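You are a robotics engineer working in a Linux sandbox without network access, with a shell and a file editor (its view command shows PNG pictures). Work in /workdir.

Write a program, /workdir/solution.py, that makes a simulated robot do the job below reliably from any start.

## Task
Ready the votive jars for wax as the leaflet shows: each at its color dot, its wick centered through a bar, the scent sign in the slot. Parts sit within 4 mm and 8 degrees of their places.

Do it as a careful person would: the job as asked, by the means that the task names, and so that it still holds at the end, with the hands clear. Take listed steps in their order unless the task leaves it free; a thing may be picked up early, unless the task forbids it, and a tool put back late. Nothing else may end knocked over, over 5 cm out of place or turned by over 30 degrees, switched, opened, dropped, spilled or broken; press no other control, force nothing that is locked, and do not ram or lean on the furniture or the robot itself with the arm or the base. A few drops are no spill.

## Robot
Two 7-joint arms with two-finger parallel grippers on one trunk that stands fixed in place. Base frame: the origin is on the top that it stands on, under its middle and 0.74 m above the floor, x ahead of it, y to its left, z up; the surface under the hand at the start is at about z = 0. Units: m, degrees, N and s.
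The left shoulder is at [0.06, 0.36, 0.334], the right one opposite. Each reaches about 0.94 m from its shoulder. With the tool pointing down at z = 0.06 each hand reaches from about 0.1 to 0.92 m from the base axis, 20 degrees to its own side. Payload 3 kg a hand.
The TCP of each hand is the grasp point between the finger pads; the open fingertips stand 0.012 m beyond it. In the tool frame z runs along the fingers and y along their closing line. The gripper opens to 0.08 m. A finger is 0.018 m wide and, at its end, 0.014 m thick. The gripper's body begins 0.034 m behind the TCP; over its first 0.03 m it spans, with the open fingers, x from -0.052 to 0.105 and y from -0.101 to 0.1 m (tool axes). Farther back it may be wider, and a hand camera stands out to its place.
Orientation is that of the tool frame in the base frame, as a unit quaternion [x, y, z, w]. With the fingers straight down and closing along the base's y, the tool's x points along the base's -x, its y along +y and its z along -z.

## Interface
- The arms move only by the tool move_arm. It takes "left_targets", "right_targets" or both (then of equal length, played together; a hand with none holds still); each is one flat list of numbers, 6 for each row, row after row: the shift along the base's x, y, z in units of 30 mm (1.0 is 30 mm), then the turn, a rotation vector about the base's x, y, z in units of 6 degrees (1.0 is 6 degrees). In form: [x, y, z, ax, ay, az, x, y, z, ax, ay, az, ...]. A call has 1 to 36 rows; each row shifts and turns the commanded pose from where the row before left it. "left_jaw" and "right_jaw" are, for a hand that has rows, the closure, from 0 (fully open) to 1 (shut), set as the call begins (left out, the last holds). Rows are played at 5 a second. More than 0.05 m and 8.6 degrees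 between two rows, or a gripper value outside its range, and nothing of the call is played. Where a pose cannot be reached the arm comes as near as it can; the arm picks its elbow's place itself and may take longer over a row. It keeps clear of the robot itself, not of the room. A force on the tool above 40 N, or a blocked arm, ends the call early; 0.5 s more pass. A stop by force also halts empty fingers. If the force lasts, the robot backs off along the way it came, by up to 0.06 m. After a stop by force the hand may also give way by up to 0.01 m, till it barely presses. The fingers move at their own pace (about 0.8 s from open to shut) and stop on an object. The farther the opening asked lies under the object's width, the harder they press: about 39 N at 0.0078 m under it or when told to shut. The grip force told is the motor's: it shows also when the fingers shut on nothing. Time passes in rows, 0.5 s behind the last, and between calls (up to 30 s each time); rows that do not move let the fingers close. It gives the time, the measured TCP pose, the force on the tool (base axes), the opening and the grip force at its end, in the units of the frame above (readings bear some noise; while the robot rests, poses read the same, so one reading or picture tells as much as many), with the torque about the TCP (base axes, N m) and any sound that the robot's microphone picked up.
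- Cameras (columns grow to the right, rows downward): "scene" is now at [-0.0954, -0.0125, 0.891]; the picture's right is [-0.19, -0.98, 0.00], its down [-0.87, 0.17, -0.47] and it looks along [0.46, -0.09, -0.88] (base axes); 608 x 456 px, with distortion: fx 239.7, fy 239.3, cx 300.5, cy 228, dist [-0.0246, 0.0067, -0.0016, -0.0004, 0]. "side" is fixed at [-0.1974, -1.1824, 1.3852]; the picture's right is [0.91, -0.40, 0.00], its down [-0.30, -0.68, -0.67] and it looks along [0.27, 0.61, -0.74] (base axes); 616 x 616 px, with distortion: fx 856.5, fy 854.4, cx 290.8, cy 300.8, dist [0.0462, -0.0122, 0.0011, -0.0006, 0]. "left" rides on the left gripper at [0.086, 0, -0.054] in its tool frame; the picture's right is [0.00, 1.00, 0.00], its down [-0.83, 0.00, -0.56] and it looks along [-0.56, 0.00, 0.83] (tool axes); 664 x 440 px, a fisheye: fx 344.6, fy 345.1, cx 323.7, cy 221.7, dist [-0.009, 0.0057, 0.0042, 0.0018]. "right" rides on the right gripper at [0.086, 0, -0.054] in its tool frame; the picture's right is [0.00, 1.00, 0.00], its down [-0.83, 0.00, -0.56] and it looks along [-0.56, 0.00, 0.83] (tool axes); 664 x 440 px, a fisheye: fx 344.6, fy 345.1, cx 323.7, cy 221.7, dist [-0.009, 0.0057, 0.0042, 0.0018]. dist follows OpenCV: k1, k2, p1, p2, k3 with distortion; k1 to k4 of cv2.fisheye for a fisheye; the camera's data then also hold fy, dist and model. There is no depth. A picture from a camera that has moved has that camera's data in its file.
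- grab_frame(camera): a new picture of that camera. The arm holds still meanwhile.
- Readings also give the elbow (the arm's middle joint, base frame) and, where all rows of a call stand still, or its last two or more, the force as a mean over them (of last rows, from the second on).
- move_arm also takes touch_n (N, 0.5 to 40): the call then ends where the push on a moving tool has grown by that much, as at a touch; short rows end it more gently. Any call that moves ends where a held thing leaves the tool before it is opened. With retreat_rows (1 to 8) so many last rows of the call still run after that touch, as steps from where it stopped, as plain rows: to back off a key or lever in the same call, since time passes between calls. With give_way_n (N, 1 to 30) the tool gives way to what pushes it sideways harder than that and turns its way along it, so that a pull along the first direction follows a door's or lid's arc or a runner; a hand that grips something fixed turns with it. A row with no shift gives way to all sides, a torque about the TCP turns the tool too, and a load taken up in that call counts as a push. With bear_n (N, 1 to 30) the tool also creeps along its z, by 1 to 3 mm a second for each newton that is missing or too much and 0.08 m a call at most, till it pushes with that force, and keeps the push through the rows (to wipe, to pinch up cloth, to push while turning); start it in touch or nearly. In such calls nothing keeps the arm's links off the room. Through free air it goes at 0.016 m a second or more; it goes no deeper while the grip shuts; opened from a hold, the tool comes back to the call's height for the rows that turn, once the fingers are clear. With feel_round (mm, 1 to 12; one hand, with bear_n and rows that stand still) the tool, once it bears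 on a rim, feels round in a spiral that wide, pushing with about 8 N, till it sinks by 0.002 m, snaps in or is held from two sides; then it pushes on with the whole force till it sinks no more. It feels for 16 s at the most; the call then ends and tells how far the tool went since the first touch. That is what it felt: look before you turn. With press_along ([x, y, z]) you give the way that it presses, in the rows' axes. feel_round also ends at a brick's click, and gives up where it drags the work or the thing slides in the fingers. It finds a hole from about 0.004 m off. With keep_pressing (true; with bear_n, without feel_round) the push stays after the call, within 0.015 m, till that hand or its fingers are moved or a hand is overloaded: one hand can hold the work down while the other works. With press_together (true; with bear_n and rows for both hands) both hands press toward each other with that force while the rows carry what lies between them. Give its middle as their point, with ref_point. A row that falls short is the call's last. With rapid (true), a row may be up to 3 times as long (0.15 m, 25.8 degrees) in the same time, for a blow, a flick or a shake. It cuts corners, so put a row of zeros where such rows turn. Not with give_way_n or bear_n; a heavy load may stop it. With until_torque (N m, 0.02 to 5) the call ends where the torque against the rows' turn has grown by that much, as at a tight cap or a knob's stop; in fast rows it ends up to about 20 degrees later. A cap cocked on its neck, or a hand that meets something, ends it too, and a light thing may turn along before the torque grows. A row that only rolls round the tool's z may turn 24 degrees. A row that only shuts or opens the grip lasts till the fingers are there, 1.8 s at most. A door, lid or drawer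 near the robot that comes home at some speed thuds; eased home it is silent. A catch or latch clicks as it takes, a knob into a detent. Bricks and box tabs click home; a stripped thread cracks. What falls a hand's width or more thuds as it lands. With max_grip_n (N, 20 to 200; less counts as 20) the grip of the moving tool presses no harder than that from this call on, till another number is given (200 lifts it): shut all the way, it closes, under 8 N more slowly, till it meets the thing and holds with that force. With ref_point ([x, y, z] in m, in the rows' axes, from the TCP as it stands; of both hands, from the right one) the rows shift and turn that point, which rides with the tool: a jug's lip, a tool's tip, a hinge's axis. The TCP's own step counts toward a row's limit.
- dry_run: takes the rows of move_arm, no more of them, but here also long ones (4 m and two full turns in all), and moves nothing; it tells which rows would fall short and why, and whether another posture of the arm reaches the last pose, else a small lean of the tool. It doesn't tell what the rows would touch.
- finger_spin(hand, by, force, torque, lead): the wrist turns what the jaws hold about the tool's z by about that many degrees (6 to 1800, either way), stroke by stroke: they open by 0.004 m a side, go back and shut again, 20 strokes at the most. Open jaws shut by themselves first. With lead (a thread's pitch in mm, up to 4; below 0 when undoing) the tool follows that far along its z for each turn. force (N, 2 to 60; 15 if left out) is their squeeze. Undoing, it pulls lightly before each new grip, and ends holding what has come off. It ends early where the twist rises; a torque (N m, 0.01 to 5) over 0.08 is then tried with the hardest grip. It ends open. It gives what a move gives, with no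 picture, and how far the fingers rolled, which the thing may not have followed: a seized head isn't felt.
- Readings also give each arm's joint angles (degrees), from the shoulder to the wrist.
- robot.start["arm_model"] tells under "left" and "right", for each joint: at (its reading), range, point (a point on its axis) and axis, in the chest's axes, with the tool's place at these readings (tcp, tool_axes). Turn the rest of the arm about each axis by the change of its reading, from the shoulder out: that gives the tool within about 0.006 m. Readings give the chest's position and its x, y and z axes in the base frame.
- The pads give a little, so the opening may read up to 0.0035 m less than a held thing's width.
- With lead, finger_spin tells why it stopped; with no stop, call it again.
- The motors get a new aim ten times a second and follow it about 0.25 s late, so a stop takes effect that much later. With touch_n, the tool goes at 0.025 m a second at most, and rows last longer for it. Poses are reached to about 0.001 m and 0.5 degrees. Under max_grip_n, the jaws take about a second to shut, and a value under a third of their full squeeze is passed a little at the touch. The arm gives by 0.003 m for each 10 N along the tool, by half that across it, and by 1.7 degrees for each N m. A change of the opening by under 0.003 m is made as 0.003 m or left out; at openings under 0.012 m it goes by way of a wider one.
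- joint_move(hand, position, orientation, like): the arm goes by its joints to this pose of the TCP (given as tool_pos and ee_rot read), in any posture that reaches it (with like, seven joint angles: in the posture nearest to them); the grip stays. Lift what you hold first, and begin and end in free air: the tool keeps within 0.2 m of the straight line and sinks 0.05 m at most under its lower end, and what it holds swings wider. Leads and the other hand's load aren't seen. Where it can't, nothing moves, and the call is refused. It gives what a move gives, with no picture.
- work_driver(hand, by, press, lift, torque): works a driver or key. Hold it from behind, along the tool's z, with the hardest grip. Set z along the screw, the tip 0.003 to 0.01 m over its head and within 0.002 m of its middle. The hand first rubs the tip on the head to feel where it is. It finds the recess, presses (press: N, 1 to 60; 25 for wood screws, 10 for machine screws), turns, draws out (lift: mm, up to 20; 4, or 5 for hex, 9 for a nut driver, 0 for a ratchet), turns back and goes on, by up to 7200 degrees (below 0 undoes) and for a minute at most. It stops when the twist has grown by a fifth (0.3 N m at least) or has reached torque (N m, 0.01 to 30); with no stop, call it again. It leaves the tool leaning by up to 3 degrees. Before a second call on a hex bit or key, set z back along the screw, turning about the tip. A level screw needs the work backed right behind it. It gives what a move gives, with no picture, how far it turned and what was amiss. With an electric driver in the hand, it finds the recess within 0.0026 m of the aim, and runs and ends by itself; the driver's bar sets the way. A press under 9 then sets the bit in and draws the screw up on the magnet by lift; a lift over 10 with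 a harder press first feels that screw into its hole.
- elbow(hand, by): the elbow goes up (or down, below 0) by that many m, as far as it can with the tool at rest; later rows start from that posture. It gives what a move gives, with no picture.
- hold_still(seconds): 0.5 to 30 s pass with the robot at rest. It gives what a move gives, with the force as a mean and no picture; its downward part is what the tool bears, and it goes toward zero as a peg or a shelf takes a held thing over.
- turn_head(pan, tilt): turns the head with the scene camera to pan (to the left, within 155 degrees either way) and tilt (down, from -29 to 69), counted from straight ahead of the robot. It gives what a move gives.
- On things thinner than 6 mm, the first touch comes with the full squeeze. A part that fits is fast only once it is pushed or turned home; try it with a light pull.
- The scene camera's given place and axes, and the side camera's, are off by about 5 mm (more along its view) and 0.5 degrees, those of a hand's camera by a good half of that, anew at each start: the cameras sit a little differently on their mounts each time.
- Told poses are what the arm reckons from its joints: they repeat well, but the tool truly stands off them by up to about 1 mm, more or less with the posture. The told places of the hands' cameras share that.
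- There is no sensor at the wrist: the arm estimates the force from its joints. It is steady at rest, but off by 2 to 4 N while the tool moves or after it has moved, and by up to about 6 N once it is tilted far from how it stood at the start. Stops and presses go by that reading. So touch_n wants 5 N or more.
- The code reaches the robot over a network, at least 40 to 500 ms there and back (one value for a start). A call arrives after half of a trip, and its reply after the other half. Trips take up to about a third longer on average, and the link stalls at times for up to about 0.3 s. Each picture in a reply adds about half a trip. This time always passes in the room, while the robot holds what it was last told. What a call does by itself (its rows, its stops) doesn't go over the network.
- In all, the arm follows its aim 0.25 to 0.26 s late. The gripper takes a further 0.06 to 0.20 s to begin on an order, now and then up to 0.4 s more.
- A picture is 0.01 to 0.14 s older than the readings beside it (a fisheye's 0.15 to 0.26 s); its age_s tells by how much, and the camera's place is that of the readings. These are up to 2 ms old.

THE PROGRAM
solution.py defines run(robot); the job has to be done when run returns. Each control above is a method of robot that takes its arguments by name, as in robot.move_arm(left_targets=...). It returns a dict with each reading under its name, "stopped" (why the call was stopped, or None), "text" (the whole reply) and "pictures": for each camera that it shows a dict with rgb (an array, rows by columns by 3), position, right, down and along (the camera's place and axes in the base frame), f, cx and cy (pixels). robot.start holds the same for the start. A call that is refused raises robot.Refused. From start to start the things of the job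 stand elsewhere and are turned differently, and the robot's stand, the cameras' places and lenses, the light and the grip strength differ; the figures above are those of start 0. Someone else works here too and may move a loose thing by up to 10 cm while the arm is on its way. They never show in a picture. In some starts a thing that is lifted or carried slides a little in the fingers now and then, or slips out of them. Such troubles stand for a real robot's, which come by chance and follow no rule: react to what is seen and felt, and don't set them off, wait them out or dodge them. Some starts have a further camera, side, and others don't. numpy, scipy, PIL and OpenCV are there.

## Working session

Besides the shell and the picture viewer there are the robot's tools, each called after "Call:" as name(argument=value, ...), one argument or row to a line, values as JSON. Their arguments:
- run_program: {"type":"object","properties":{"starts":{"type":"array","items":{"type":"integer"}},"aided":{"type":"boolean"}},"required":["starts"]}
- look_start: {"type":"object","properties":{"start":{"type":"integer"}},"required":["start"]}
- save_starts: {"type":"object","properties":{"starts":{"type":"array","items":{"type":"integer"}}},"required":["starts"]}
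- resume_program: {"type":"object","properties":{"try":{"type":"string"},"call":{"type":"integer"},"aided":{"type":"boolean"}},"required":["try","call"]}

Start 0 reads:
clock: 0.0
left_tool_pos: [0.5812, -0.0324, 0.2453]
left_ee_rot: [0.0, 1.0, 0.0, 0.0]
left_wrist_force: [0.0, 0.0, 0.0]
left_ft_torque: [0.0, 0.0, 0.0]
left_opening: 0.0801
left_grasp_force: 0.0
left_joint angles: [36.9, 22.7, 0.1, 100.5, -0.1, 56.8, 37.0]
left_elbow: [0.218, 0.2411, 0.5941]
right_tool_pos: [0.3453, -0.473, 0.2537]
right_ee_rot: [0.0, 1.0, 0.0, 0.0]
right_wrist_force: [0.0, 0.0, 0.0]
right_ft_torque: [0.0, 0.0, 0.0]
right_opening: 0.0801
right_grasp_force: 0.1
right_joint angles: [13.0, -46.8, -37.6, 165.3, -31.2, 59.0, 2.6]
right_elbow: [-0.1101, -0.4509, 0.5979]
chest position: [0.0001, 0.0001, 0.3341]
chest axes: [[1.0, 0.0, 0.0], [0.0, 1.0, 0.0], [0.0, 0.0, 1.0]]
head pan, tilt: [-10.9, 62.1]
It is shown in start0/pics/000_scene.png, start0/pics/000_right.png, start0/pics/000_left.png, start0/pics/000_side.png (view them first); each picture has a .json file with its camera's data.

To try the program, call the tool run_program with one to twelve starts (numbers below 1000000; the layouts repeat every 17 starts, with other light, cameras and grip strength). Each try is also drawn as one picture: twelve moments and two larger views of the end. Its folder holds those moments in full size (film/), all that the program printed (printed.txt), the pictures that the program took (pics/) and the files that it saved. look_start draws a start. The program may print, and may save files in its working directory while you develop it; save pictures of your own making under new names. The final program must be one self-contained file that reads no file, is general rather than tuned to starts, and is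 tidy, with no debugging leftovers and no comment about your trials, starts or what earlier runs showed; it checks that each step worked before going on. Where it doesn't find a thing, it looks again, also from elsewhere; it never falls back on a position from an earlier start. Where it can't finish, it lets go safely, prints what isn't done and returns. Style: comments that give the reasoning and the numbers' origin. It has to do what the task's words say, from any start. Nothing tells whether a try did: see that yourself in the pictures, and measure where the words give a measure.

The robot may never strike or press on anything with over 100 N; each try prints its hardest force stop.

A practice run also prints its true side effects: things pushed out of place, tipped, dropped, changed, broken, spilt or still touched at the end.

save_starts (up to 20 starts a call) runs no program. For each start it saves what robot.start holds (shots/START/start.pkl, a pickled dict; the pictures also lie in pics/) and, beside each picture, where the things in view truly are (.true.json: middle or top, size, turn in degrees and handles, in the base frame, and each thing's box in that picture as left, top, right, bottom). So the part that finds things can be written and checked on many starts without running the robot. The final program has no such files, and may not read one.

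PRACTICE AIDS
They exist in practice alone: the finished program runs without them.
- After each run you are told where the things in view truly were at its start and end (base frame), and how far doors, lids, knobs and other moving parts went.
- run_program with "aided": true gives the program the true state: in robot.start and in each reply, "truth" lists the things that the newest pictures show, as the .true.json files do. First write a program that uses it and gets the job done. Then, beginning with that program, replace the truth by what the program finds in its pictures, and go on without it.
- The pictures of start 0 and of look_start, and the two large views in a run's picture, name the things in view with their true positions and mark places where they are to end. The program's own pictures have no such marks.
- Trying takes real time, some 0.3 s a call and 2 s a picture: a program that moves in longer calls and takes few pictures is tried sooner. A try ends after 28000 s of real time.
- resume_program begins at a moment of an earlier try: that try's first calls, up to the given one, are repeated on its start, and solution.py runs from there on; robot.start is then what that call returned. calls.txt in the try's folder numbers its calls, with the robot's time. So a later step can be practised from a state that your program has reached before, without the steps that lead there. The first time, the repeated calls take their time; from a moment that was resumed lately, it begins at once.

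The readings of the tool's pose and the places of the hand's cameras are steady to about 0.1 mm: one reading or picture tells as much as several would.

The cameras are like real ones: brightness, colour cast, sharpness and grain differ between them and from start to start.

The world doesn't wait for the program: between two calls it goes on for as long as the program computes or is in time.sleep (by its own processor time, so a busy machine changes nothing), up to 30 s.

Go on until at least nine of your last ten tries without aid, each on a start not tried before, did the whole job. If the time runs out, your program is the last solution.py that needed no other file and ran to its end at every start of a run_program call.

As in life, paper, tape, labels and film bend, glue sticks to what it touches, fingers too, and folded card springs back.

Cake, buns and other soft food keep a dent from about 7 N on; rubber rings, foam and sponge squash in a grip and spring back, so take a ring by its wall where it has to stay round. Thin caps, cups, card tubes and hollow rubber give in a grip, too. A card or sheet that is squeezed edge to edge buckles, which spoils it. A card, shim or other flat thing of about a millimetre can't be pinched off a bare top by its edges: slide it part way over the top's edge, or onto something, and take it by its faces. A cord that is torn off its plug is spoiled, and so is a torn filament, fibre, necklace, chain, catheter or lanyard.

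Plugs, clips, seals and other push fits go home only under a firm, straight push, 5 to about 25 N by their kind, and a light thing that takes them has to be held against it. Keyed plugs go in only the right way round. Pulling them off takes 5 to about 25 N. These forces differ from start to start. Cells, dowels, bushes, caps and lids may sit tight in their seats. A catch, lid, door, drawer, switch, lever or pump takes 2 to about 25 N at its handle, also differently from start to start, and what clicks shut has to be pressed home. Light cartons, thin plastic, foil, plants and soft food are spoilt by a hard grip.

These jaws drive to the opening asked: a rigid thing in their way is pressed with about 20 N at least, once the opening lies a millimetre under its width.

```bash
cd /workdir; ls -laR . | head -50; cat start0/pics/*.json; nproc; free -g; python3 -c "import cv2, scipy, numpy, sys; print(cv2.__version__, scipy.__version__, numpy.__version__, sys.version)"
```

```text
.:
total 16
drwxr-xr-x  4 agent agent 4096 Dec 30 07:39 .
drwxr-xr-x 22 root  root  4096 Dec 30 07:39 ..
drwxr-xr-x  2 agent agent 4096 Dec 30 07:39 pics
drwxr-xr-x  3 agent agent 4096 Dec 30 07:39 start0

./pics:
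total 8
drwxr-xr-x 2 agent agent 4096 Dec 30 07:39 .
drwxr-xr-x 4 agent agent 4096 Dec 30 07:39 ..

./start0:
total 12
drwxr-xr-x 3 agent agent 4096 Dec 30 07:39 .
drwxr-xr-x 4 agent agent 4096 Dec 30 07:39 ..
drwxr-xr-x 2 agent agent 4096 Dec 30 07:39 pics

./start0/pics:
total 1728
drwxr-xr-x 2 agent agent   4096 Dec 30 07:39 .
drwxr-xr-x 3 agent agent   4096 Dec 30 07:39 ..
-rw-r--r-- 1 agent agent    269 Jan  1  1970 000_left.json
-rw-r--r-- 1 agent agent 367138 Jan  1  1970 000_left.png
-rw-r--r-- 1 agent agent    270 Jan  1  1970 000_right.json
-rw-r--r-- 1 agent agent 433236 Jan  1  1970 000_right.png
-rw-r--r-- 1 agent agent    280 Jan  1  1970 000_scene.json
-rw-r--r-- 1 agent agent 418963 Jan  1  1970 000_scene.png
-rw-r--r-- 1 agent agent    279 Jan  1  1970 000_side.json
-rw-r--r-- 1 agent agent 518076 Jan  1  1970 000_side.png
{"position": [0.4953, -0.0335, 0.2992], "right": [0.0006, 1.0, 0.0015], "down": [0.827, -0.0013, 0.5621], "along": [0.5621, 0.0009, -0.827], "f": 344.6, "cx": 323.7, "cy": 221.7, "fy": 345.1, "dist": [-0.009, 0.0057, 0.0042, 0.0018], "model": "fisheye", "age_s": 0.172}{"position": [0.2597, -0.4734, 0.3091], "right": [0.0003, 1.0, 0.001], "down": [0.8272, -0.0008, 0.5619], "along": [0.5619, 0.0007, -0.8272], "f": 344.6, "cx": 323.7, "cy": 221.7, "fy": 345.1, "dist": [-0.009, 0.0057, 0.0042, 0.0018], "model": "fisheye", "age_s": 0.218}{"position": [-0.0954, -0.0125, 0.891], "right": [-0.1892, -0.9819, 0.0], "down": [-0.8682, 0.1673, -0.4672], "along": [0.4588, -0.0884, -0.8842], "f": 239.7, "cx": 300.5, "cy": 228.0, "fy": 239.3, "dist": [-0.0246, 0.0067, -0.0016, -0.0004, 0], "model": "radial", "age_s": 0.045}{"position": [-0.1974, -1.1824, 1.3852], "right": [0.9147, -0.4041, 0.0], "down": [-0.2997, -0.6783, -0.6709], "along": [0.2711, 0.6137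, -0.7415], "f": 856.5, "cx": 290.8, "cy": 300.8, "fy": 854.4, "dist": [0.0462, -0.0122, 0.0011, -0.0006, 0], "model": "radial", "age_s": 0.051}2
               total        used        free      shared  buff/cache   available
Mem:               3           0           3           0           0           3
Swap:              0           0           0
4.12.0 1.16.1 2.3.5 3.13.15 (main, Aug  5 2026, 12:25:43) [GCC 15.3.0]
```

View /workdir/start0/pics/000_scene.png

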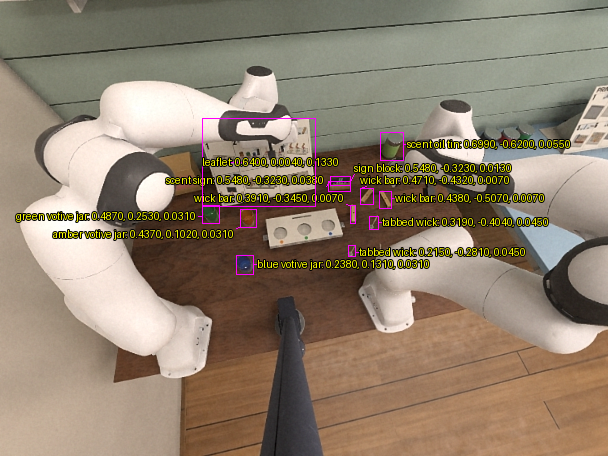

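View /workdir/start0/pics/000_right.png

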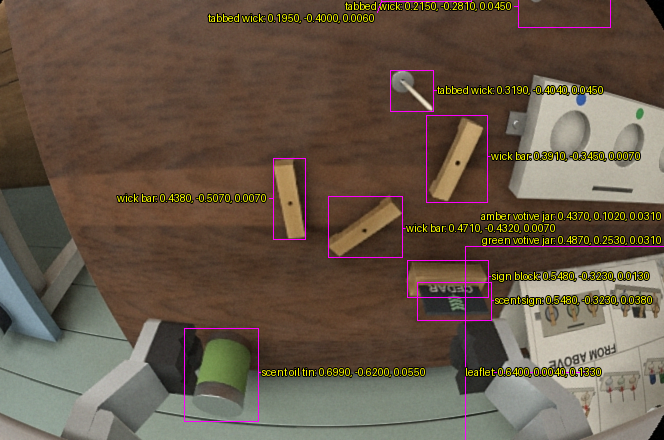

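View /workdir/start0/pics/000_left.png

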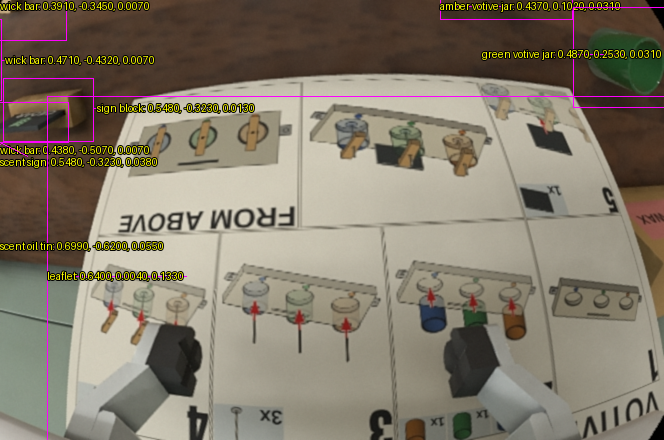

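View /workdir/start0/pics/000_side.png

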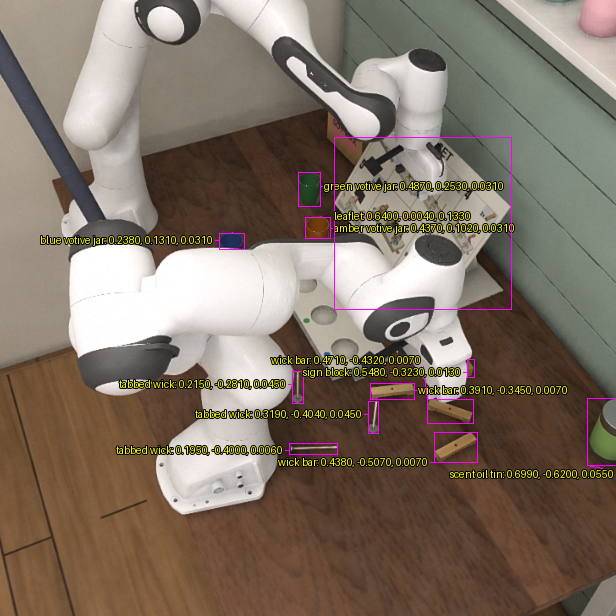

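Call:
save_starts(
  starts=[0,1,2,3,4,5,6,7,8,9,10,11,12,13,14,15,16],
)

```text
shots/0: start.pkl, pics/000_scene.true.json, pics/000_right.true.json, pics/000_left.true.json, pics/000_side.true.json
shots/1: start.pkl, pics/000_scene.true.json, pics/000_right.true.json, pics/000_left.true.json, pics/000_side.true.json
shots/2: start.pkl, pics/000_scene.true.json, pics/000_right.true.json, pics/000_left.true.json, pics/000_side.true.json
shots/3: start.pkl, pics/000_scene.true.json, pics/000_right.true.json, pics/000_left.true.json, pics/000_side.true.json
shots/4: start.pkl, pics/000_scene.true.json, pics/000_right.true.json, pics/000_left.true.json, pics/000_side.true.json
shots/5: start.pkl, pics/000_scene.true.json, pics/000_right.true.json, pics/000_left.true.json, pics/000_side.true.json
shots/6: start.pkl, pics/000_scene.true.json, pics/000_right.true.json, pics/000_left.true.json, pics/000_side.true.json
shots/7: start.pkl, pics/000_scene.true.json, pics/000_right.true.json, pics/000_left.true.json, pics/000_side.true.json
shots/8: start.pkl, pics/000_scene.true.json, pics/000_right.true.json, pics/000_left.true.json, pics/000_side.true.json
shots/9: start.pkl, pics/000_scene.true.json, pics/000_right.true.json, pics/000_left.true.json, pics/000_side.true.json
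shots/10: start.pkl, pics/000_scene.true.json, pics/000_right.true.json, pics/000_left.true.json, pics/000_side.true.json
shots/11: start.pkl, pics/000_scene.true.json, pics/000_right.true.json, pics/000_left.true.json, pics/000_side.true.json
shots/12: start.pkl, pics/000_scene.true.json, pics/000_right.true.json, pics/000_left.true.json, pics/000_side.true.json
shots/13: start.pkl, pics/000_scene.true.json, pics/000_right.true.json, pics/000_left.true.json, pics/000_side.true.json
shots/14: start.pkl, pics/000_scene.true.json, pics/000_right.true.json, pics/000_left.true.json, pics/000_side.true.json
shots/15: start.pkl, pics/000_scene.true.json, pics/000_right.true.json, pics/000_left.true.json, pics/000_side.true.json
shots/16: start.pkl, pics/000_scene.true.json, pics/000_right.true.json, pics/000_left.true.json, pics/000_side.true.json
```

```bash
cd /workdir; ls shots/0 shots/0/pics; cat shots/0/pics/000_scene.true.json; echo; python3 -c "
import pickle
d=pickle.load(open('shots/0/start.pkl','rb'))
for k,v in d.items():
    if k=='pictures':
        for c,p in v.items(): print(c,{a:(b if a!='rgb' else b.shape) for a,b in p.items()})
    else: print(k,repr(v))
"
```

```text
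shots/0:
pics
start.pkl

shots/0/pics:
000_left.json
000_left.png
000_left.true.json
000_right.json
000_right.png
000_right.true.json
000_scene.json
000_scene.png
000_scene.true.json
000_side.json
000_side.png
000_side.true.json
{"time_s": 0.0, "things": [{"name": "amber votive jar", "centre": [0.437, 0.102, 0.031], "size": [0.054, 0.054, 0.062], "yaw": -127.0, "tilt": 0, "foot_top_z": [0.0, 0.062], "box": [240, 209, 256, 227]}, {"name": "tabbed wick", "centre": [0.215, -0.281, 0.045], "size": [0.02, 0.02, 0.09], "yaw": -99.0, "tilt": 0, "foot_top_z": [0.0, 0.09], "box": [348, 245, 355, 256]}, {"name": "wick bar", "centre": [0.391, -0.345, 0.007], "size": [0.084, 0.018, 0.014], "yaw": -16.0, "tilt": 0, "foot_top_z": [0.0, 0.014], "box": [350, 205, 355, 223]}, {"name": "green votive jar", "centre": [0.487, 0.253, 0.031], "size": [0.054, 0.054, 0.062], "yaw": -95.0, "tilt": 0, "foot_top_z": [0.0, 0.062], "box": [202, 205, 219, 223]}, {"name": "tabbed wick", "centre": [0.319, -0.404, 0.045], "size": [0.02, 0.02, 0.09], "yaw": -128.0, "tilt": 0, "foot_top_z": [0.0, 0.09], "box": [369, 216, 378, 229]}, {"name": "wick bar", "centre": [0.471, -0.432, 0.007], "size": [0.084, 0.018, 0.014], "yaw": -48.0, "tilt": 0, "foot_top_z": [0.0, 0.014], "box": [360, 188, 373, 204]}, {"name": "blue votive jar", "centre": [0.238, 0.131, 0.031], "size": [0.054, 0.054, 0.062], "yaw": -57.0, "tilt": 0, "foot_top_z": [0.0, 0.062], "box": [236, 255, 253, 274]}, {"name": "tabbed wick", "centre": [0.195, -0.4, 0.006], "size": [0.02, 0.02, 0.09], "yaw": -110.0, "tilt": 96, "foot_top_z": [-0.011, 0.022]}, {"name": "wick bar", "centre": [0.438, -0.507, 0.007], "size": [0.084, 0.018, 0.014], "yaw": 6.0, "tilt": 0, "foot_top_z": [0.0, 0.014], "box": [379, 191, 391, 208]}, {"name": "scent sign", "centre":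 [0.548, -0.323, 0.038], "size": [0.08, 0.005, 0.06], "yaw": -95.0, "tilt": 0, "foot_top_z": [0.008, 0.068], "box": [330, 176, 350, 185]}, {"name": "leaflet", "centre": [0.64, 0.004, 0.133], "size": [0.42, 0.193, 0.265], "yaw": -87.0, "tilt": 0, "foot_top_z": [0.0, 0.265], "box": [202, 118, 315, 206]}, {"name": "sign block", "centre": [0.548, -0.323, 0.013], "size": [0.094, 0.032, 0.026], "yaw": -95.0, "tilt": 0, "foot_top_z": [0.0, 0.026], "box": [328, 181, 350, 191]}, {"name": "scent oil tin", "centre": [0.699, -0.62, 0.055], "size": [0.07, 0.07, 0.11], "yaw": 0.0, "tilt": 0, "foot_top_z": [0.0, 0.11], "box": [380, 132, 403, 160]}]}
stopped None
text 'clock: 0.0\nleft_tool_pos: [0.5812, -0.0324, 0.2453]\nleft_ee_rot: [0.0, 1.0, 0.0, 0.0]\nleft_wrist_force: [0.0, 0.0, 0.0]\nleft_ft_torque: [0.0, 0.0, 0.0]\nleft_opening: 0.0801\nleft_grasp_force: 0.0\nleft_joint angles: [36.9, 22.7, 0.1, 100.5, -0.1, 56.8, 37.0]\nleft_elbow: [0.218, 0.2411, 0.5941]\nright_tool_pos: [0.3453, -0.473, 0.2537]\nright_ee_rot: [0.0, 1.0, 0.0, 0.0]\nright_wrist_force: [0.0, 0.0, 0.0]\nright_ft_torque: [0.0, 0.0, 0.0]\nright_opening: 0.0801\nright_grasp_force: 0.1\nright_joint angles: [13.0, -46.8, -37.6, 165.3, -31.2, 59.0, 2.6]\nright_elbow: [-0.1101, -0.4509, 0.5979]\nchest position: [0.0001, 0.0001, 0.3341]\nchest axes: [[1.0, 0.0, 0.0], [0.0, 1.0, 0.0], [0.0, 0.0, 1.0]]\nhead pan, tilt: [-10.9, 62.1]'
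clock 0.0
left_tool_pos [0.5812, -0.0324, 0.2453]
left_ee_rot [0.0, 1.0, 0.0, 0.0]
left_wrist_force [0.0, 0.0, 0.0]
left_ft_torque [0.0, 0.0, 0.0]
left_opening 0.0801
left_grasp_force 0.0
left_joint angles [36.9, 22.7, 0.1, 100.5, -0.1, 56.8, 37.0]
left_elbow [0.218, 0.2411, 0.5941]
right_tool_pos [0.3453, -0.473, 0.2537]
right_ee_rot [0.0, 1.0, 0.0, 0.0]
right_wrist_force [0.0, 0.0, 0.0]
right_ft_torque [0.0, 0.0, 0.0]
right_opening 0.0801
right_grasp_force 0.1
right_joint angles [13.0, -46.8, -37.6, 165.3, -31.2, 59.0, 2.6]
right_elbow [-0.1101, -0.4509, 0.5979]
chest position [0.0001, 0.0001, 0.3341]
chest axes [[1.0, 0.0, 0.0], [0.0, 1.0, 0.0], [0.0, 0.0, 1.0]]
head pan, tilt [-10.9, 62.1]
scene {'position': array([-0.0954, -0.0125,  0.891 ]), 'right': array([-0.1892, -0.9819,  0.    ]), 'down': array([-0.8682,  0.1673, -0.4672]), 'along': array([ 0.4588, -0.0884, -0.8842]), 'f': 239.7, 'cx': 300.5, 'cy': 228.0, 'fy': 239.3, 'dist': array([-0.0246,  0.0067, -0.0016, -0.0004,  0.    ]), 'model': 'radial', 'age_s': 0.045, 'rgb': (456, 608, 3)}
right {'position': array([ 0.2597, -0.4734,  0.3091]), 'right': array([3.e-04, 1.e+00, 1.e-03]), 'down': array([ 8.272e-01, -8.000e-04,  5.619e-01]), 'along': array([ 5.619e-01,  7.000e-04, -8.272e-01]), 'f': 344.6, 'cx': 323.7, 'cy': 221.7, 'fy': 345.1, 'dist': array([-0.009 ,  0.0057,  0.0042,  0.0018]), 'model': 'fisheye', 'age_s': 0.218, 'rgb': (440, 664, 3)}
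left {'position': array([ 0.4953, -0.0335,  0.2992]), 'right': array([6.0e-04, 1.0e+00, 1.5e-03]), 'down': array([ 0.827 , -0.0013,  0.5621]), 'along': array([ 0.5621,  0.0009, -0.827 ]), 'f': 344.6, 'cx': 323.7, 'cy': 221.7, 'fy': 345.1, 'dist': array([-0.009 ,  0.0057,  0.0042,  0.0018]), 'model': 'fisheye', 'age_s': 0.172, 'rgb': (440, 664, 3)}
side {'position': array([-0.1974, -1.1824,  1.3852]), 'right': array([ 0.9147, -0.4041,  0.    ]), 'down': array([-0.2997, -0.6783, -0.6709]), 'along': array([ 0.2711,  0.6137, -0.7415]), 'f': 856.5, 'cx': 290.8, 'cy': 300.8, 'fy': 854.4, 'dist': array([ 0.0462, -0.0122,  0.0011, -0.0006,  0.    ]), 'model': 'radial', 'age_s': 0.051, 'rgb': (616, 616, 3)}
arm_model {'left': {'at': [36.86, 22.67, 0.15, 100.53, -0.08, 56.79, 37.04], 'range': [[-164.0, 164.0], [-99.0, 99.0], [-164.0, 164.0], [6.0, 174.0], [-164.0, 164.0], [-33.0, 179.0], [-209.0, 119.0]], 'point': [[0.06, 0.36, 0.0], [0.06, 0.36, 0.0], [0.1575, 0.2869, 0.2916], [0.2182, 0.2411, 0.2598], [0.5109, 0.0205, 0.1186], [0.5109, 0.0205, 0.1186], [0.5811, -0.0325, 0.0116]], 'axis': [[0.0, 0.0, -1.0], [0.5998, 0.8001, 0.0], [-0.3084, 0.2312, -0.9227], [0.6017, 0.7987, -0.001], [-0.668, 0.5039, 0.5476], [0.6024, 0.7982, 0.0002], [-0.0002, -0.0002, 1.0]], 'slides': [False, False, False, False, False, False, False], 'tcp': [0.5811, -0.0325, -0.0884], 'tool_axes': [[-1.0, -0.0001, -0.0002], [-0.0001, 1.0, 0.0002], [0.0002, 0.0002, -1.0]]}, 'right': {'at': [13.0, -46.81, -37.56, 165.26, -31.24, 59.04, 2.57], 'range': [[-164.0, 164.0], [-99.0, 99.0], [-164.0, 164.0], [6.0, 174.0], [-164.0, 164.0], [-33.0, 179.0], [-209.0, 119.0]], 'point': [[0.06, -0.36, 0.0], [0.06, -0.36, 0.0], [-0.1645, -0.4118, 0.2163], [-0.1095, -0.4507, 0.264], [0.2575, -0.4771, 0.1267], [0.2575, -0.4771, 0.1267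], [0.3454, -0.4731, 0.0197]], 'axis': [[0.0, 0.0, 1.0], [-0.2249, 0.9744, 0.0], [-0.7104, -0.1639, 0.6845], [0.2283, 0.8663, 0.4444], [0.8564, 0.0385, -0.515], [-0.045, 0.999, -0.0002], [-0.0006, -0.0002, -1.0]], 'slides': [False, False, False, False, False, False, False], 'tcp': [0.3453, -0.4731, -0.0803], 'tool_axes': [[-1.0, -0.0002, 0.0006], [-0.0002, 1.0, -0.0002], [-0.0006, -0.0002, -1.0]]}}
```

```bash
cd /workdir; python3 -c "
import pickle, json, glob
for s in range(17):
    d=pickle.load(open(f'shots/{s}/start.pkl','rb'))
    print('==',s,d['left_tool_pos'],d['left_ee_rot'],d['right_tool_pos'],d['right_ee_rot'],d['head pan, tilt'],list(d['pictures']), d['pictures']['scene']['rgb'].shape, d['pictures']['left']['rgb'].shape, d['pictures']['left']['f'],d['pictures']['scene']['f'], d['pictures']['scene']['position'])
    seen={}
    for f in glob.glob(f'shots/{s}/pics/*.true.json'):
        for t in json.load(open(f))['things']:
            seen[(t['name'],tuple(t['centre']))]=t
    for k in sorted(seen):
        t=seen[k]; print('   ',t['name'],t['centre'],t['size'],t['yaw'],t['tilt'],{a:b for a,b in t.items() if a not in ('name','centre','size','yaw','tilt','box','foot_top_z')} or '')
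"
```

```text
== 0 [0.5812, -0.0324, 0.2453] [0.0, 1.0, 0.0, 0.0] [0.3453, -0.473, 0.2537] [0.0, 1.0, 0.0, 0.0] [-10.9, 62.1] ['scene', 'right', 'left', 'side'] (456, 608, 3) (440, 664, 3) 344.6 239.7 [-0.0954 -0.0125  0.891 ]
    amber votive jar [0.437, 0.102, 0.031] [0.054, 0.054, 0.062] -127.0 0 
    blue votive jar [0.238, 0.131, 0.031] [0.054, 0.054, 0.062] -57.0 0 
    green votive jar [0.487, 0.253, 0.031] [0.054, 0.054, 0.062] -95.0 0 
    leaflet [0.64, 0.004, 0.133] [0.42, 0.193, 0.265] -87.0 0 
    scent oil tin [0.699, -0.62, 0.055] [0.07, 0.07, 0.11] 0.0 0 
    scent sign [0.548, -0.323, 0.038] [0.08, 0.005, 0.06] -95.0 0 
    sign block [0.548, -0.323, 0.013] [0.094, 0.032, 0.026] -95.0 0 
    tabbed wick [0.195, -0.4, 0.006] [0.02, 0.02, 0.09] -110.0 96 
    tabbed wick [0.215, -0.281, 0.045] [0.02, 0.02, 0.09] -99.0 0 
    tabbed wick [0.319, -0.404, 0.045] [0.02, 0.02, 0.09] -128.0 0 
    wick bar [0.391, -0.345, 0.007] [0.084, 0.018, 0.014] -16.0 0 
    wick bar [0.438, -0.507, 0.007] [0.084, 0.018, 0.014] 6.0 0 
    wick bar [0.471, -0.432, 0.007] [0.084, 0.018, 0.014] -48.0 0 
== 1 [0.4849, -0.0023, 0.3397] [0.001, 1.0, 0.0, 0.0] [0.4206, -0.4998, 0.3198] [0.0, 1.0, 0.0, 0.0] [-9.5, 65.7] ['scene', 'right', 'left', 'side'] (456, 608, 3) (440, 664, 3) 344.6 281.0 [-0.0995 -0.0101  0.8871]
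    amber votive jar [0.169, -0.034, 0.031] [0.054, 0.054, 0.062] 176.0 0 
    blue votive jar [0.106, 0.154, 0.031] [0.054, 0.054, 0.062] 42.0 0 
    green votive jar [0.515, 0.101, 0.031] [0.054, 0.054, 0.062] 23.0 0 
    leaflet [0.645, -0.22, 0.133] [0.42, 0.193, 0.265] -91.0 0 
    scent oil tin [0.699, -0.72, 0.055] [0.07, 0.07, 0.11] 0.0 0 
    scent sign [0.462, -0.492, 0.038] [0.08, 0.005, 0.06] -82.0 0 
    sign block [0.462, -0.492, 0.013] [0.094, 0.032, 0.026] -82.0 0 
    soy wax box [0.689, 0.28, 0.07] [0.16, 0.1, 0.14] -84.0 0 
    tabbed wick [0.183, -0.389, 0.045] [0.02, 0.02, 0.09] -88.0 0 
    tabbed wick [0.221, -0.458, 0.045] [0.02, 0.02, 0.09] -86.0 0 
    tabbed wick [0.381, -0.517, 0.045] [0.02, 0.02, 0.09] -88.0 0 
    wick bar [0.324, -0.464, 0.007] [0.084, 0.018, 0.014] 14.0 0 
    wick bar [0.484, -0.375, 0.007] [0.084, 0.018, 0.014] 22.0 0 
    wick bar [0.565, -0.509, 0.007] [0.084, 0.018, 0.014] -80.0 0 
== 2 [0.6459, -0.0237, 0.2421] [0.0, 1.0, 0.0, 0.0] [0.3735, -0.4949, 0.2496] [0.001, 1.0, 0.001, -0.002] [-10.8, 63.4] ['scene', 'right', 'left', 'side'] (456, 608, 3) (440, 664, 3) 344.6 316.5 [-0.0969 -0.0121  0.8895]
    amber votive jar [0.186, -0.054, 0.031] [0.054, 0.054, 0.062] 157.0 0 
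    blue votive jar [0.223, 0.276, 0.031] [0.054, 0.054, 0.062] 103.0 0 
    green votive jar [0.314, 0.146, 0.031] [0.054, 0.054, 0.062] -28.0 0 
    leaflet [0.644, -0.032, 0.133] [0.42, 0.193, 0.265] -91.0 0 
    scent oil tin [0.699, -0.62, 0.055] [0.07, 0.07, 0.11] 0.0 0 
    scent sign [0.509, -0.395, 0.038] [0.08, 0.005, 0.06] -96.0 0 
    sign block [0.509, -0.395, 0.013] [0.094, 0.032, 0.026] -96.0 0 
    soy wax box [0.689, 0.38, 0.07] [0.16, 0.1, 0.14] -84.0 0 
    tabbed wick [0.262, -0.275, 0.045] [0.02, 0.02, 0.09] -93.0 0 
    tabbed wick [0.301, -0.397, 0.045] [0.02, 0.02, 0.09] -78.0 0 
    tabbed wick [0.337, -0.509, 0.045] [0.02, 0.02, 0.09] -98.0 0 
    wick bar [0.384, -0.405, 0.007] [0.084, 0.018, 0.014] -8.0 0 
    wick bar [0.387, -0.343, 0.007] [0.084, 0.018, 0.014] 148.0 0 
    wick bar [0.407, -0.526, 0.007] [0.084, 0.018, 0.014] 62.0 0 
== 3 [0.642, 0.1449, 0.3145] [0.0, 1.0, 0.0, 0.0] [0.5959, -0.3497, 0.2651] [0.0, 1.0, 0.0, 0.0] [1.8, 62.1] ['scene', 'right', 'left', 'side'] (456, 608, 3) (440, 664, 3) 344.6 271.6 [-0.0942  0.0021  0.891 ]
    amber votive jar [0.2, 0.231, 0.031] [0.054, 0.054, 0.062] 97.0 0 
    blue votive jar [0.438, 0.325, 0.031] [0.054, 0.054, 0.062] 43.0 0 
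    green votive jar [0.535, 0.245, 0.031] [0.054, 0.054, 0.062] 94.0 0 
    leaflet [0.625, -0.106, 0.133] [0.42, 0.193, 0.265] -96.0 0 
    scent oil tin [0.699, -0.52, 0.055] [0.07, 0.07, 0.11] 0.0 0 
    scent sign [0.458, -0.292, 0.038] [0.08, 0.005, 0.06] -70.0 0 
    sign block [0.458, -0.292, 0.013] [0.094, 0.032, 0.026] -70.0 0 
    soy wax box [0.689, 0.48, 0.07] [0.16, 0.1, 0.14] -84.0 0 
    tabbed wick [0.21, -0.3, 0.045] [0.02, 0.02, 0.09] -118.0 0 
    tabbed wick [0.263, -0.235, 0.045] [0.02, 0.02, 0.09] -86.0 0 
    tabbed wick [0.266, -0.172, 0.045] [0.02, 0.02, 0.09] -83.0 0 
    wick bar [0.348, -0.226, 0.007] [0.084, 0.018, 0.014] 19.0 0 
    wick bar [0.354, -0.309, 0.007] [0.084, 0.018, 0.014] 13.0 0 
    wick bar [0.467, -0.413, 0.007] [0.084, 0.018, 0.014] -9.0 0 
== 4 [0.5449, 0.0888, 0.3189] [0.0, 1.0, 0.0, 0.0] [0.4612, -0.3174, 0.3265] [0.0, 1.0, -0.001, 0.001] [2.6, 63.9] ['scene', 'right', 'left', 'side'] (456, 608, 3) (440, 664, 3) 344.6 287.7 [-0.0964  0.0028  0.889 ]
    amber votive jar [0.233, 0.163, 0.031] [0.054, 0.054, 0.062] -153.0 0 
    blue votive jar [0.257, 0.293, 0.031] [0.054, 0.054, 0.062] -28.0 0 
    green votive jar [0.441, 0.281, 0.031] [0.054, 0.054, 0.062] -145.0 0 
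    leaflet [0.595, 0.003, 0.133] [0.42, 0.193, 0.265] -98.0 0 
    scent oil tin [0.699, -0.52, 0.055] [0.07, 0.07, 0.11] 0.0 0 
    scent sign [0.463, -0.292, 0.038] [0.08, 0.005, 0.06] -88.0 0 
    sign block [0.463, -0.292, 0.013] [0.094, 0.032, 0.026] -88.0 0 
    tabbed wick [0.171, -0.226, 0.045] [0.02, 0.02, 0.09] -71.0 0 
    tabbed wick [0.229, -0.251, 0.045] [0.02, 0.02, 0.09] -54.0 0 
    tabbed wick [0.331, -0.397, 0.045] [0.02, 0.02, 0.09] -124.0 0 
    wick bar [0.332, -0.348, 0.007] [0.084, 0.018, 0.014] 12.0 0 
    wick bar [0.354, -0.253, 0.007] [0.084, 0.018, 0.014] -5.0 0 
    wick bar [0.547, -0.39, 0.007] [0.084, 0.018, 0.014] 177.0 0 
== 5 [0.5578, 0.0531, 0.3377] [0.001, 1.0, 0.001, 0.0] [0.6946, -0.3594, 0.2407] [0.0, 1.0, 0.001, 0.0] [-1.2, 67.2] ['scene', 'right', 'left', 'side'] (456, 608, 3) (440, 664, 3) 344.6 284.5 [-0.1008 -0.0012  0.8854]
    amber votive jar [0.295, 0.233, 0.031] [0.054, 0.054, 0.062] 83.0 0 
    blue votive jar [0.105, 0.237, 0.031] [0.054, 0.054, 0.062] -134.0 0 
    green votive jar [0.428, 0.224, 0.031] [0.054, 0.054, 0.062] 39.0 0 
    leaflet [0.591, -0.086, 0.133] [0.42, 0.193, 0.265] -91.0 0 
    scent oil tin [0.699, -0.52, 0.055] [0.07, 0.07, 0.11] 0.0 0 
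    scent sign [0.45, -0.324, 0.038] [0.08, 0.005, 0.06] -81.0 0 
    sign block [0.45, -0.324, 0.013] [0.094, 0.032, 0.026] -81.0 0 
    tabbed wick [0.123, -0.241, 0.045] [0.02, 0.02, 0.09] -63.0 0 
    tabbed wick [0.186, -0.185, 0.045] [0.02, 0.02, 0.09] -123.0 0 
    tabbed wick [0.248, -0.253, 0.045] [0.02, 0.02, 0.09] -62.0 0 
    wick bar [0.336, -0.282, 0.007] [0.084, 0.018, 0.014] -1.0 0 
    wick bar [0.345, -0.382, 0.007] [0.084, 0.018, 0.014] -170.0 0 
    wick bar [0.373, -0.229, 0.007] [0.084, 0.018, 0.014] -19.0 0 
== 6 [0.4998, 0.3114, 0.2836] [0.0, 1.0, 0.0, 0.0] [0.6213, -0.1954, 0.3434] [0.0, 1.0, 0.0, 0.001] [14.5, 63.2] ['scene', 'right', 'left', 'side'] (456, 608, 3) (440, 664, 3) 344.6 256.1 [-0.0976  0.0162  0.8897]
    amber votive jar [0.363, 0.299, 0.031] [0.054, 0.054, 0.062] 146.0 0 
    blue votive jar [0.363, 0.402, 0.031] [0.054, 0.054, 0.062] 100.0 0 
    green votive jar [0.533, 0.392, 0.031] [0.054, 0.054, 0.062] 81.0 0 
    leaflet [0.612, 0.113, 0.133] [0.42, 0.193, 0.265] -87.0 0 
    scent oil tin [0.699, -0.42, 0.055] [0.07, 0.07, 0.11] 0.0 0 
    scent sign [0.462, -0.134, 0.038] [0.08, 0.005, 0.06] -83.0 0 
    sign block [0.462, -0.134, 0.013] [0.094, 0.032, 0.026] -83.0 0 
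    soy wax box [0.689, 0.58, 0.07] [0.16, 0.1, 0.14] -84.0 0 
    tabbed wick [0.179, -0.175, 0.045] [0.02, 0.02, 0.09] -54.0 0 
    tabbed wick [0.256, -0.092, 0.045] [0.02, 0.02, 0.09] -107.0 0 
    tabbed wick [0.311, -0.278, 0.045] [0.02, 0.02, 0.09] -62.0 0 
    wick bar [0.335, -0.117, 0.007] [0.084, 0.018, 0.014] -1.0 0 
    wick bar [0.356, -0.174, 0.007] [0.084, 0.018, 0.014] 146.0 0 
    wick bar [0.419, -0.268, 0.007] [0.084, 0.018, 0.014] 79.0 0 
== 7 [0.4977, 0.2054, 0.3006] [0.002, 1.0, 0.0, 0.001] [0.4911, -0.2293, 0.2644] [0.0, 1.0, 0.0, 0.0] [1.9, 63.1] ['scene', 'right', 'left', 'side'] (456, 608, 3) (440, 664, 3) 344.6 266.5 [-0.0954  0.0021  0.8898]
    amber votive jar [0.407, 0.286, 0.031] [0.054, 0.054, 0.062] -69.0 0 
    blue votive jar [0.237, 0.267, 0.031] [0.054, 0.054, 0.062] -86.0 0 
    green votive jar [0.391, 0.379, 0.031] [0.054, 0.054, 0.062] -75.0 0 
    leaflet [0.624, 0.21, 0.133] [0.42, 0.193, 0.265] -79.0 0 
    scent oil tin [0.699, -0.42, 0.055] [0.07, 0.07, 0.11] 0.0 0 
    scent sign [0.496, -0.206, 0.038] [0.08, 0.005, 0.06] -63.0 0 
    sign block [0.496, -0.206, 0.013] [0.094, 0.032, 0.026] -63.0 0 
    tabbed wick [0.142, -0.186, 0.045] [0.02, 0.02, 0.09] -86.0 0 
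    tabbed wick [0.255, -0.138, 0.045] [0.02, 0.02, 0.09] -104.0 0 
    tabbed wick [0.309, -0.256, 0.045] [0.02, 0.02, 0.09] -107.0 0 
    wick bar [0.326, -0.19, 0.007] [0.084, 0.018, 0.014] 35.0 0 
    wick bar [0.401, -0.297, 0.007] [0.084, 0.018, 0.014] -25.0 0 
    wick bar [0.56, -0.079, 0.007] [0.084, 0.018, 0.014] 162.0 0 
== 8 [0.6341, 0.2265, 0.2525] [-0.001, 1.0, 0.0, -0.001] [0.5271, -0.272, 0.2423] [0.0, 1.0, 0.0, 0.0] [7.4, 64.3] ['scene', 'right', 'left', 'side'] (456, 608, 3) (440, 664, 3) 344.6 260.3 [-0.0974  0.0082  0.8886]
    amber votive jar [0.185, 0.2, 0.031] [0.054, 0.054, 0.062] -112.0 0 
    blue votive jar [0.275, 0.398, 0.031] [0.054, 0.054, 0.062] -30.0 0 
    green votive jar [0.424, 0.366, 0.031] [0.054, 0.054, 0.062] 88.0 0 
    leaflet [0.621, 0.009, 0.133] [0.42, 0.193, 0.265] -93.0 0 
    scent oil tin [0.699, -0.42, 0.055] [0.07, 0.07, 0.11] 0.0 0 
    scent sign [0.454, -0.223, 0.038] [0.08, 0.005, 0.06] -101.0 0 
    sign block [0.454, -0.223, 0.013] [0.094, 0.032, 0.026] -101.0 0 
    soy wax box [0.689, 0.58, 0.07] [0.16, 0.1, 0.14] -84.0 0 
    tabbed wick [0.167, -0.031, 0.045] [0.02, 0.02, 0.09] -88.0 0 
    tabbed wick [0.189, -0.278, 0.045] [0.02, 0.02, 0.09] -67.0 0 
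    tabbed wick [0.278, -0.191, 0.045] [0.02, 0.02, 0.09] -117.0 0 
    wick bar [0.351, -0.211, 0.007] [0.084, 0.018, 0.014] -11.0 0 
    wick bar [0.373, -0.142, 0.007] [0.084, 0.018, 0.014] 34.0 0 
    wick bar [0.42, -0.393, 0.007] [0.084, 0.018, 0.014] -157.0 0 
== 9 [0.5964, 0.0771, 0.2682] [0.0, 1.0, 0.0, 0.0] [0.4336, -0.3543, 0.3343] [0.0, 1.0, 0.0, 0.001] [-12.9, 67.7] ['scene', 'right', 'left', 'side'] (456, 608, 3) (440, 664, 3) 344.6 313.7 [-0.1029 -0.0131  0.8849]
    amber votive jar [0.203, 0.074, 0.031] [0.054, 0.054, 0.062] 65.0 0 
    blue votive jar [0.058, 0.194, 0.031] [0.054, 0.054, 0.062] 140.0 0 
    green votive jar [0.347, 0.21, 0.031] [0.054, 0.054, 0.062] 129.0 0 
    leaflet [0.62, 0.035, 0.133] [0.42, 0.193, 0.265] -88.0 0 
    scent oil tin [0.699, -0.52, 0.055] [0.07, 0.07, 0.11] 0.0 0 
    scent sign [0.53, -0.246, 0.038] [0.08, 0.005, 0.06] -65.0 0 
    sign block [0.53, -0.246, 0.013] [0.094, 0.032, 0.026] -65.0 0 
    tabbed wick [0.231, -0.273, 0.045] [0.02, 0.02, 0.09] -110.0 0 
    tabbed wick [0.302, -0.242, 0.045] [0.02, 0.02, 0.09] -119.0 0 
    tabbed wick [0.37, -0.226, 0.045] [0.02, 0.02, 0.09] -59.0 0 
    wick bar [0.249, -0.139, 0.007] [0.084, 0.018, 0.014] -110.0 0 
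    wick bar [0.322, -0.342, 0.007] [0.084, 0.018, 0.014] -36.0 0 
    wick bar [0.435, -0.427, 0.007] [0.084, 0.018, 0.014] 14.0 0 
== 10 [0.4662, 0.4847, 0.3333] [0.0, 1.0, -0.001, 0.0] [0.4782, 0.0828, 0.2579] [0.0, 1.0, 0.0, 0.0] [20.7, 63.7] ['scene', 'right', 'left', 'side'] (456, 608, 3) (440, 664, 3) 344.6 288.8 [-0.1002  0.0226  0.8893]
    amber votive jar [0.24, 0.4, 0.031] [0.054, 0.054, 0.062] 22.0 0 
    blue votive jar [0.199, 0.578, 0.031] [0.054, 0.054, 0.062] 115.0 0 
    green votive jar [0.392, 0.569, 0.031] [0.054, 0.054, 0.062] -20.0 0 
    leaflet [0.573, 0.264, 0.133] [0.42, 0.193, 0.265] -99.0 0 
    scent sign [0.466, -0.095, 0.038] [0.08, 0.005, 0.06] -111.0 0 
    sign block [0.466, -0.095, 0.013] [0.094, 0.032, 0.026] -111.0 0 
    soy wax box [0.689, 0.68, 0.07] [0.16, 0.1, 0.14] -84.0 0 
    tabbed wick [0.13, 0.01, 0.045] [0.02, 0.02, 0.09] -63.0 0 
    tabbed wick [0.23, -0.012, 0.045] [0.02, 0.02, 0.09] -125.0 0 
    tabbed wick [0.241, -0.153, 0.045] [0.02, 0.02, 0.09] -61.0 0 
    wick bar [0.326, -0.054, 0.007] [0.084, 0.018, 0.014] -19.0 0 
    wick bar [0.354, 0.008, 0.009] [0.084, 0.018, 0.014] 13.0 11 
    wick bar [0.444, -0.214, 0.007] [0.084, 0.018, 0.014] 19.0 0 
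== 11 [0.5865, -0.025, 0.28] [0.0, 1.0, 0.0, 0.0] [0.356, -0.3958, 0.2927] [0.0, 1.0, -0.001, -0.001] [-2.8, 65.9] ['scene', 'right', 'left', 'side'] (456, 608, 3) (440, 664, 3) 344.6 239.6 [-0.099  -0.003   0.8868]
    amber votive jar [0.257, 0.135, 0.031] [0.054, 0.054, 0.062] -116.0 0 
    blue votive jar [0.096, 0.208, 0.031] [0.054, 0.054, 0.062] 112.0 0 
    green votive jar [0.296, 0.305, 0.031] [0.054, 0.054, 0.062] 88.0 0 
    leaflet [0.548, -0.042, 0.133] [0.42, 0.193, 0.265] -72.0 0 
    scent oil tin [0.649, -0.57, 0.055] [0.07, 0.07, 0.11] 0.0 0 
    scent sign [0.44, -0.376, 0.038] [0.08, 0.005, 0.06] -100.0 0 
    sign block [0.44, -0.376, 0.013] [0.094, 0.032, 0.026] -100.0 0 
    tabbed wick [0.24, -0.262, 0.045] [0.02, 0.02, 0.09] -62.0 0 
    tabbed wick [0.242, -0.341, 0.045] [0.02, 0.02, 0.09] -105.0 0 
    tabbed wick [0.308, -0.407, 0.045] [0.02, 0.02, 0.09] -104.0 0 
    wick bar [0.174, -0.183, 0.007] [0.084, 0.018, 0.014] 20.0 0 
    wick bar [0.261, -0.502, 0.007] [0.084, 0.018, 0.014] 154.0 0 
    wick bar [0.334, -0.326, 0.007] [0.084, 0.018, 0.014] 143.0 0 
== 12 [0.3493, 0.5023, 0.3214] [0.0, 1.0, 0.0, -0.001] [0.4842, 0.0294, 0.2504] [0.0, 1.0, 0.0, 0.0] [26.6, 63.5] ['scene', 'right', 'left', 'side'] (456, 608, 3) (440, 664, 3) 344.6 240.0 [-0.1026  0.0287  0.8895]
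    amber votive jar [0.285, 0.526, 0.031] [0.054, 0.054, 0.062] 2.0 0 
    blue votive jar [0.165, 0.523, 0.031] [0.054, 0.054, 0.062] 14.0 0 
    green votive jar [0.375, 0.553, 0.031] [0.054, 0.054, 0.062] 69.0 0 
    leaflet [0.588, 0.308, 0.133] [0.42, 0.193, 0.265] -82.0 0 
    scent oil tin [0.699, -0.22, 0.055] [0.07, 0.07, 0.11] 0.0 0 
    scent sign [0.54, 0.018, 0.038] [0.08, 0.005, 0.06] -105.0 0 
    sign block [0.54, 0.018, 0.013] [0.094, 0.032, 0.026] -105.0 0 
    tabbed wick [0.142, 0.057, 0.045] [0.02, 0.02, 0.09] -91.0 0 
    tabbed wick [0.157, -0.056, 0.045] [0.02, 0.02, 0.09] -56.0 0 
    tabbed wick [0.22, 0.068, 0.045] [0.02, 0.02, 0.09] -110.0 0 
    wick bar [0.332, 0.069, 0.007] [0.084, 0.018, 0.014] 5.0 0 
    wick bar [0.351, -0.026, 0.007] [0.084, 0.018, 0.014] -24.0 0 
    wick bar [0.455, -0.061, 0.007] [0.084, 0.018, 0.014] 156.0 0 
== 13 [0.5997, 0.1423, 0.2453] [0.0, 1.0, 0.001, 0.0] [0.6305, -0.3006, 0.2689] [-0.001, 1.0, 0.0, 0.0] [-4.4, 64.9] ['scene', 'right', 'left', 'side'] (456, 608, 3) (440, 664, 3) 344.6 242.0 [-0.0979 -0.0048  0.8879]
    amber votive jar [0.214, 0.151, 0.031] [0.054, 0.054, 0.062] -61.0 0 
    blue votive jar [0.324, 0.382, 0.031] [0.054, 0.054, 0.062] -178.0 0 
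    green votive jar [0.443, 0.223, 0.031] [0.054, 0.054, 0.062] -179.0 0 
    leaflet [0.608, 0.012, 0.133] [0.42, 0.193, 0.265] -96.0 0 
    scent oil tin [0.699, -0.47, 0.055] [0.07, 0.07, 0.11] 0.0 0 
    scent sign [0.455, -0.194, 0.038] [0.08, 0.005, 0.06] -89.0 0 
    sign block [0.455, -0.194, 0.013] [0.094, 0.032, 0.026] -89.0 0 
    soy wax box [0.689, 0.53, 0.07] [0.16, 0.1, 0.14] -84.0 0 
    tabbed wick [0.12, -0.064, 0.045] [0.02, 0.02, 0.09] -86.0 0 
    tabbed wick [0.241, -0.204, 0.045] [0.02, 0.02, 0.09] -114.0 0 
    tabbed wick [0.271, -0.356, 0.045] [0.02, 0.02, 0.09] -79.0 0 
    wick bar [0.39, -0.198, 0.007] [0.084, 0.018, 0.014] 57.0 0 
    wick bar [0.414, -0.315, 0.007] [0.084, 0.018, 0.014] 163.0 0 
    wick bar [0.45, -0.392, 0.007] [0.084, 0.018, 0.014] 166.0 0 
== 14 [0.6209, 0.0544, 0.28] [0.0, 1.0, 0.0, 0.0] [0.574, -0.398, 0.2783] [0.0, 1.0, 0.0, 0.0] [2.6, 62.8] ['scene', 'right', 'left', 'side'] (456, 608, 3) (440, 664, 3) 344.6 269.9 [-0.0951  0.0029  0.8902]
    amber votive jar [0.251, 0.194, 0.031] [0.054, 0.054, 0.062] -24.0 0 
    blue votive jar [0.091, 0.203, 0.031] [0.054, 0.054, 0.062] 16.0 0 
    green votive jar [0.45, 0.095, 0.031] [0.054, 0.054, 0.062] 0.0 0 
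    leaflet [0.611, 0.064, 0.133] [0.42, 0.193, 0.265] -89.0 0 
    scent oil tin [0.649, -0.52, 0.055] [0.07, 0.07, 0.11] 0.0 0 
    scent sign [0.513, -0.248, 0.038] [0.08, 0.005, 0.06] -79.0 0 
    sign block [0.513, -0.248, 0.013] [0.094, 0.032, 0.026] -79.0 0 
    tabbed wick [0.126, -0.136, 0.045] [0.02, 0.02, 0.09] -101.0 0 
    tabbed wick [0.217, -0.365, 0.045] [0.02, 0.02, 0.09] -109.0 0 
    tabbed wick [0.322, -0.354, 0.045] [0.02, 0.02, 0.09] -91.0 0 
    wick bar [0.275, -0.291, 0.007] [0.084, 0.018, 0.014] 94.0 0 
    wick bar [0.304, -0.198, 0.007] [0.084, 0.018, 0.014] -14.0 0 
    wick bar [0.4, -0.336, 0.007] [0.084, 0.018, 0.014] -127.0 0 
== 15 [0.6698, 0.1972, 0.3357] [0.0, 1.0, 0.0, 0.0] [0.5636, -0.3507, 0.2451] [0.0, 1.0, 0.0, 0.0] [-8.6, 61.2] ['scene', 'right', 'left', 'side'] (456, 608, 3) (440, 664, 3) 344.6 272.9 [-0.0937 -0.01    0.8921]
    amber votive jar [0.285, 0.231, 0.031] [0.054, 0.054, 0.062] 94.0 0 
    blue votive jar [0.293, 0.375, 0.031] [0.054, 0.054, 0.062] 179.0 0 
    green votive jar [0.442, 0.226, 0.031] [0.054, 0.054, 0.062] 53.0 0 
    leaflet [0.64, -0.017, 0.133] [0.42, 0.193, 0.265] -88.0 0 
    scent oil tin [0.699, -0.52, 0.055] [0.07, 0.07, 0.11] 0.0 0 
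    scent sign [0.506, -0.304, 0.038] [0.08, 0.005, 0.06] -116.0 0 
    sign block [0.506, -0.304, 0.013] [0.094, 0.032, 0.026] -116.0 0 
    soy wax box [0.689, 0.48, 0.07] [0.16, 0.1, 0.14] -84.0 0 
    tabbed wick [0.19, -0.201, 0.045] [0.02, 0.02, 0.09] -124.0 0 
    tabbed wick [0.298, -0.273, 0.045] [0.02, 0.02, 0.09] -116.0 0 
    tabbed wick [0.329, -0.348, 0.045] [0.02, 0.02, 0.09] -111.0 0 
    wick bar [0.297, -0.437, 0.007] [0.084, 0.018, 0.014] -108.0 0 
    wick bar [0.4, -0.331, 0.007] [0.084, 0.018, 0.014] -23.0 0 
    wick bar [0.485, -0.119, 0.007] [0.084, 0.018, 0.014] -83.0 0 
== 16 [0.5418, 0.0011, 0.275] [0.0, 1.0, 0.0, 0.0] [0.4194, -0.4775, 0.3483] [0.0, 1.0, 0.0, -0.001] [-9.0, 64.5] ['scene', 'right', 'left', 'side'] (456, 608, 3) (440, 664, 3) 344.6 313.3 [-0.098  -0.0098  0.8883]
    amber votive jar [0.231, 0.1, 0.031] [0.054, 0.054, 0.062] 168.0 0 
    blue votive jar [0.134, 0.193, 0.031] [0.054, 0.054, 0.062] -36.0 0 
    green votive jar [0.324, 0.308, 0.031] [0.054, 0.054, 0.062] 121.0 0 
    leaflet [0.59, 0.084, 0.133] [0.42, 0.193, 0.265] -84.0 0 
    scent oil tin [0.699, -0.57, 0.055] [0.07, 0.07, 0.11] 0.0 0 
    scent sign [0.554, -0.206, 0.038] [0.08, 0.005, 0.06] -107.0 0 
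    sign block [0.554, -0.206, 0.013] [0.094, 0.032, 0.026] -107.0 0 
    tabbed wick [0.142, -0.209, 0.045] [0.02, 0.02, 0.09] -113.0 0 
    tabbed wick [0.168, -0.283, 0.045] [0.02, 0.02, 0.09] -109.0 0 
    tabbed wick [0.372, -0.321, 0.045] [0.02, 0.02, 0.09] -79.0 0 
    wick bar [0.342, -0.494, 0.007] [0.084, 0.018, 0.014] 54.0 0 
    wick bar [0.396, -0.401, 0.007] [0.084, 0.018, 0.014] 24.0 0 
    wick bar [0.457, -0.302, 0.007] [0.084, 0.018, 0.014] 37.0 0 
```

```bash
cd /workdir; mkdir -p v; python3 -c "
import cv2, numpy as np
def mont(cam, ids, cols, name, sc=1):
    ims=[cv2.imread(f'shots/{s}/pics/000_{cam}.png') for s in ids]
    for im,s in zip(ims,ids): cv2.putText(im,str(s),(5,20),0,0.7,(0,255,255),2)
    while len(ims)%cols: ims.append(np.zeros_like(ims[0]))
    m=np.vstack([np.hstack(ims[i:i+cols]) for i in range(0,len(ims),cols)])
    cv2.imwrite(name,cv2.resize(m,None,fx=sc,fy=sc))
mont('scene',range(0,9),3,'v/sc0.png')
mont('scene',range(9,17),3,'v/sc1.png')
mont('right',range(0,9),3,'v/r0.png')
mont('left',range(0,9),3,'v/l0.png')
mont('side',range(0,9),3,'v/sd0.png')
"
```

```text
(no output)
```

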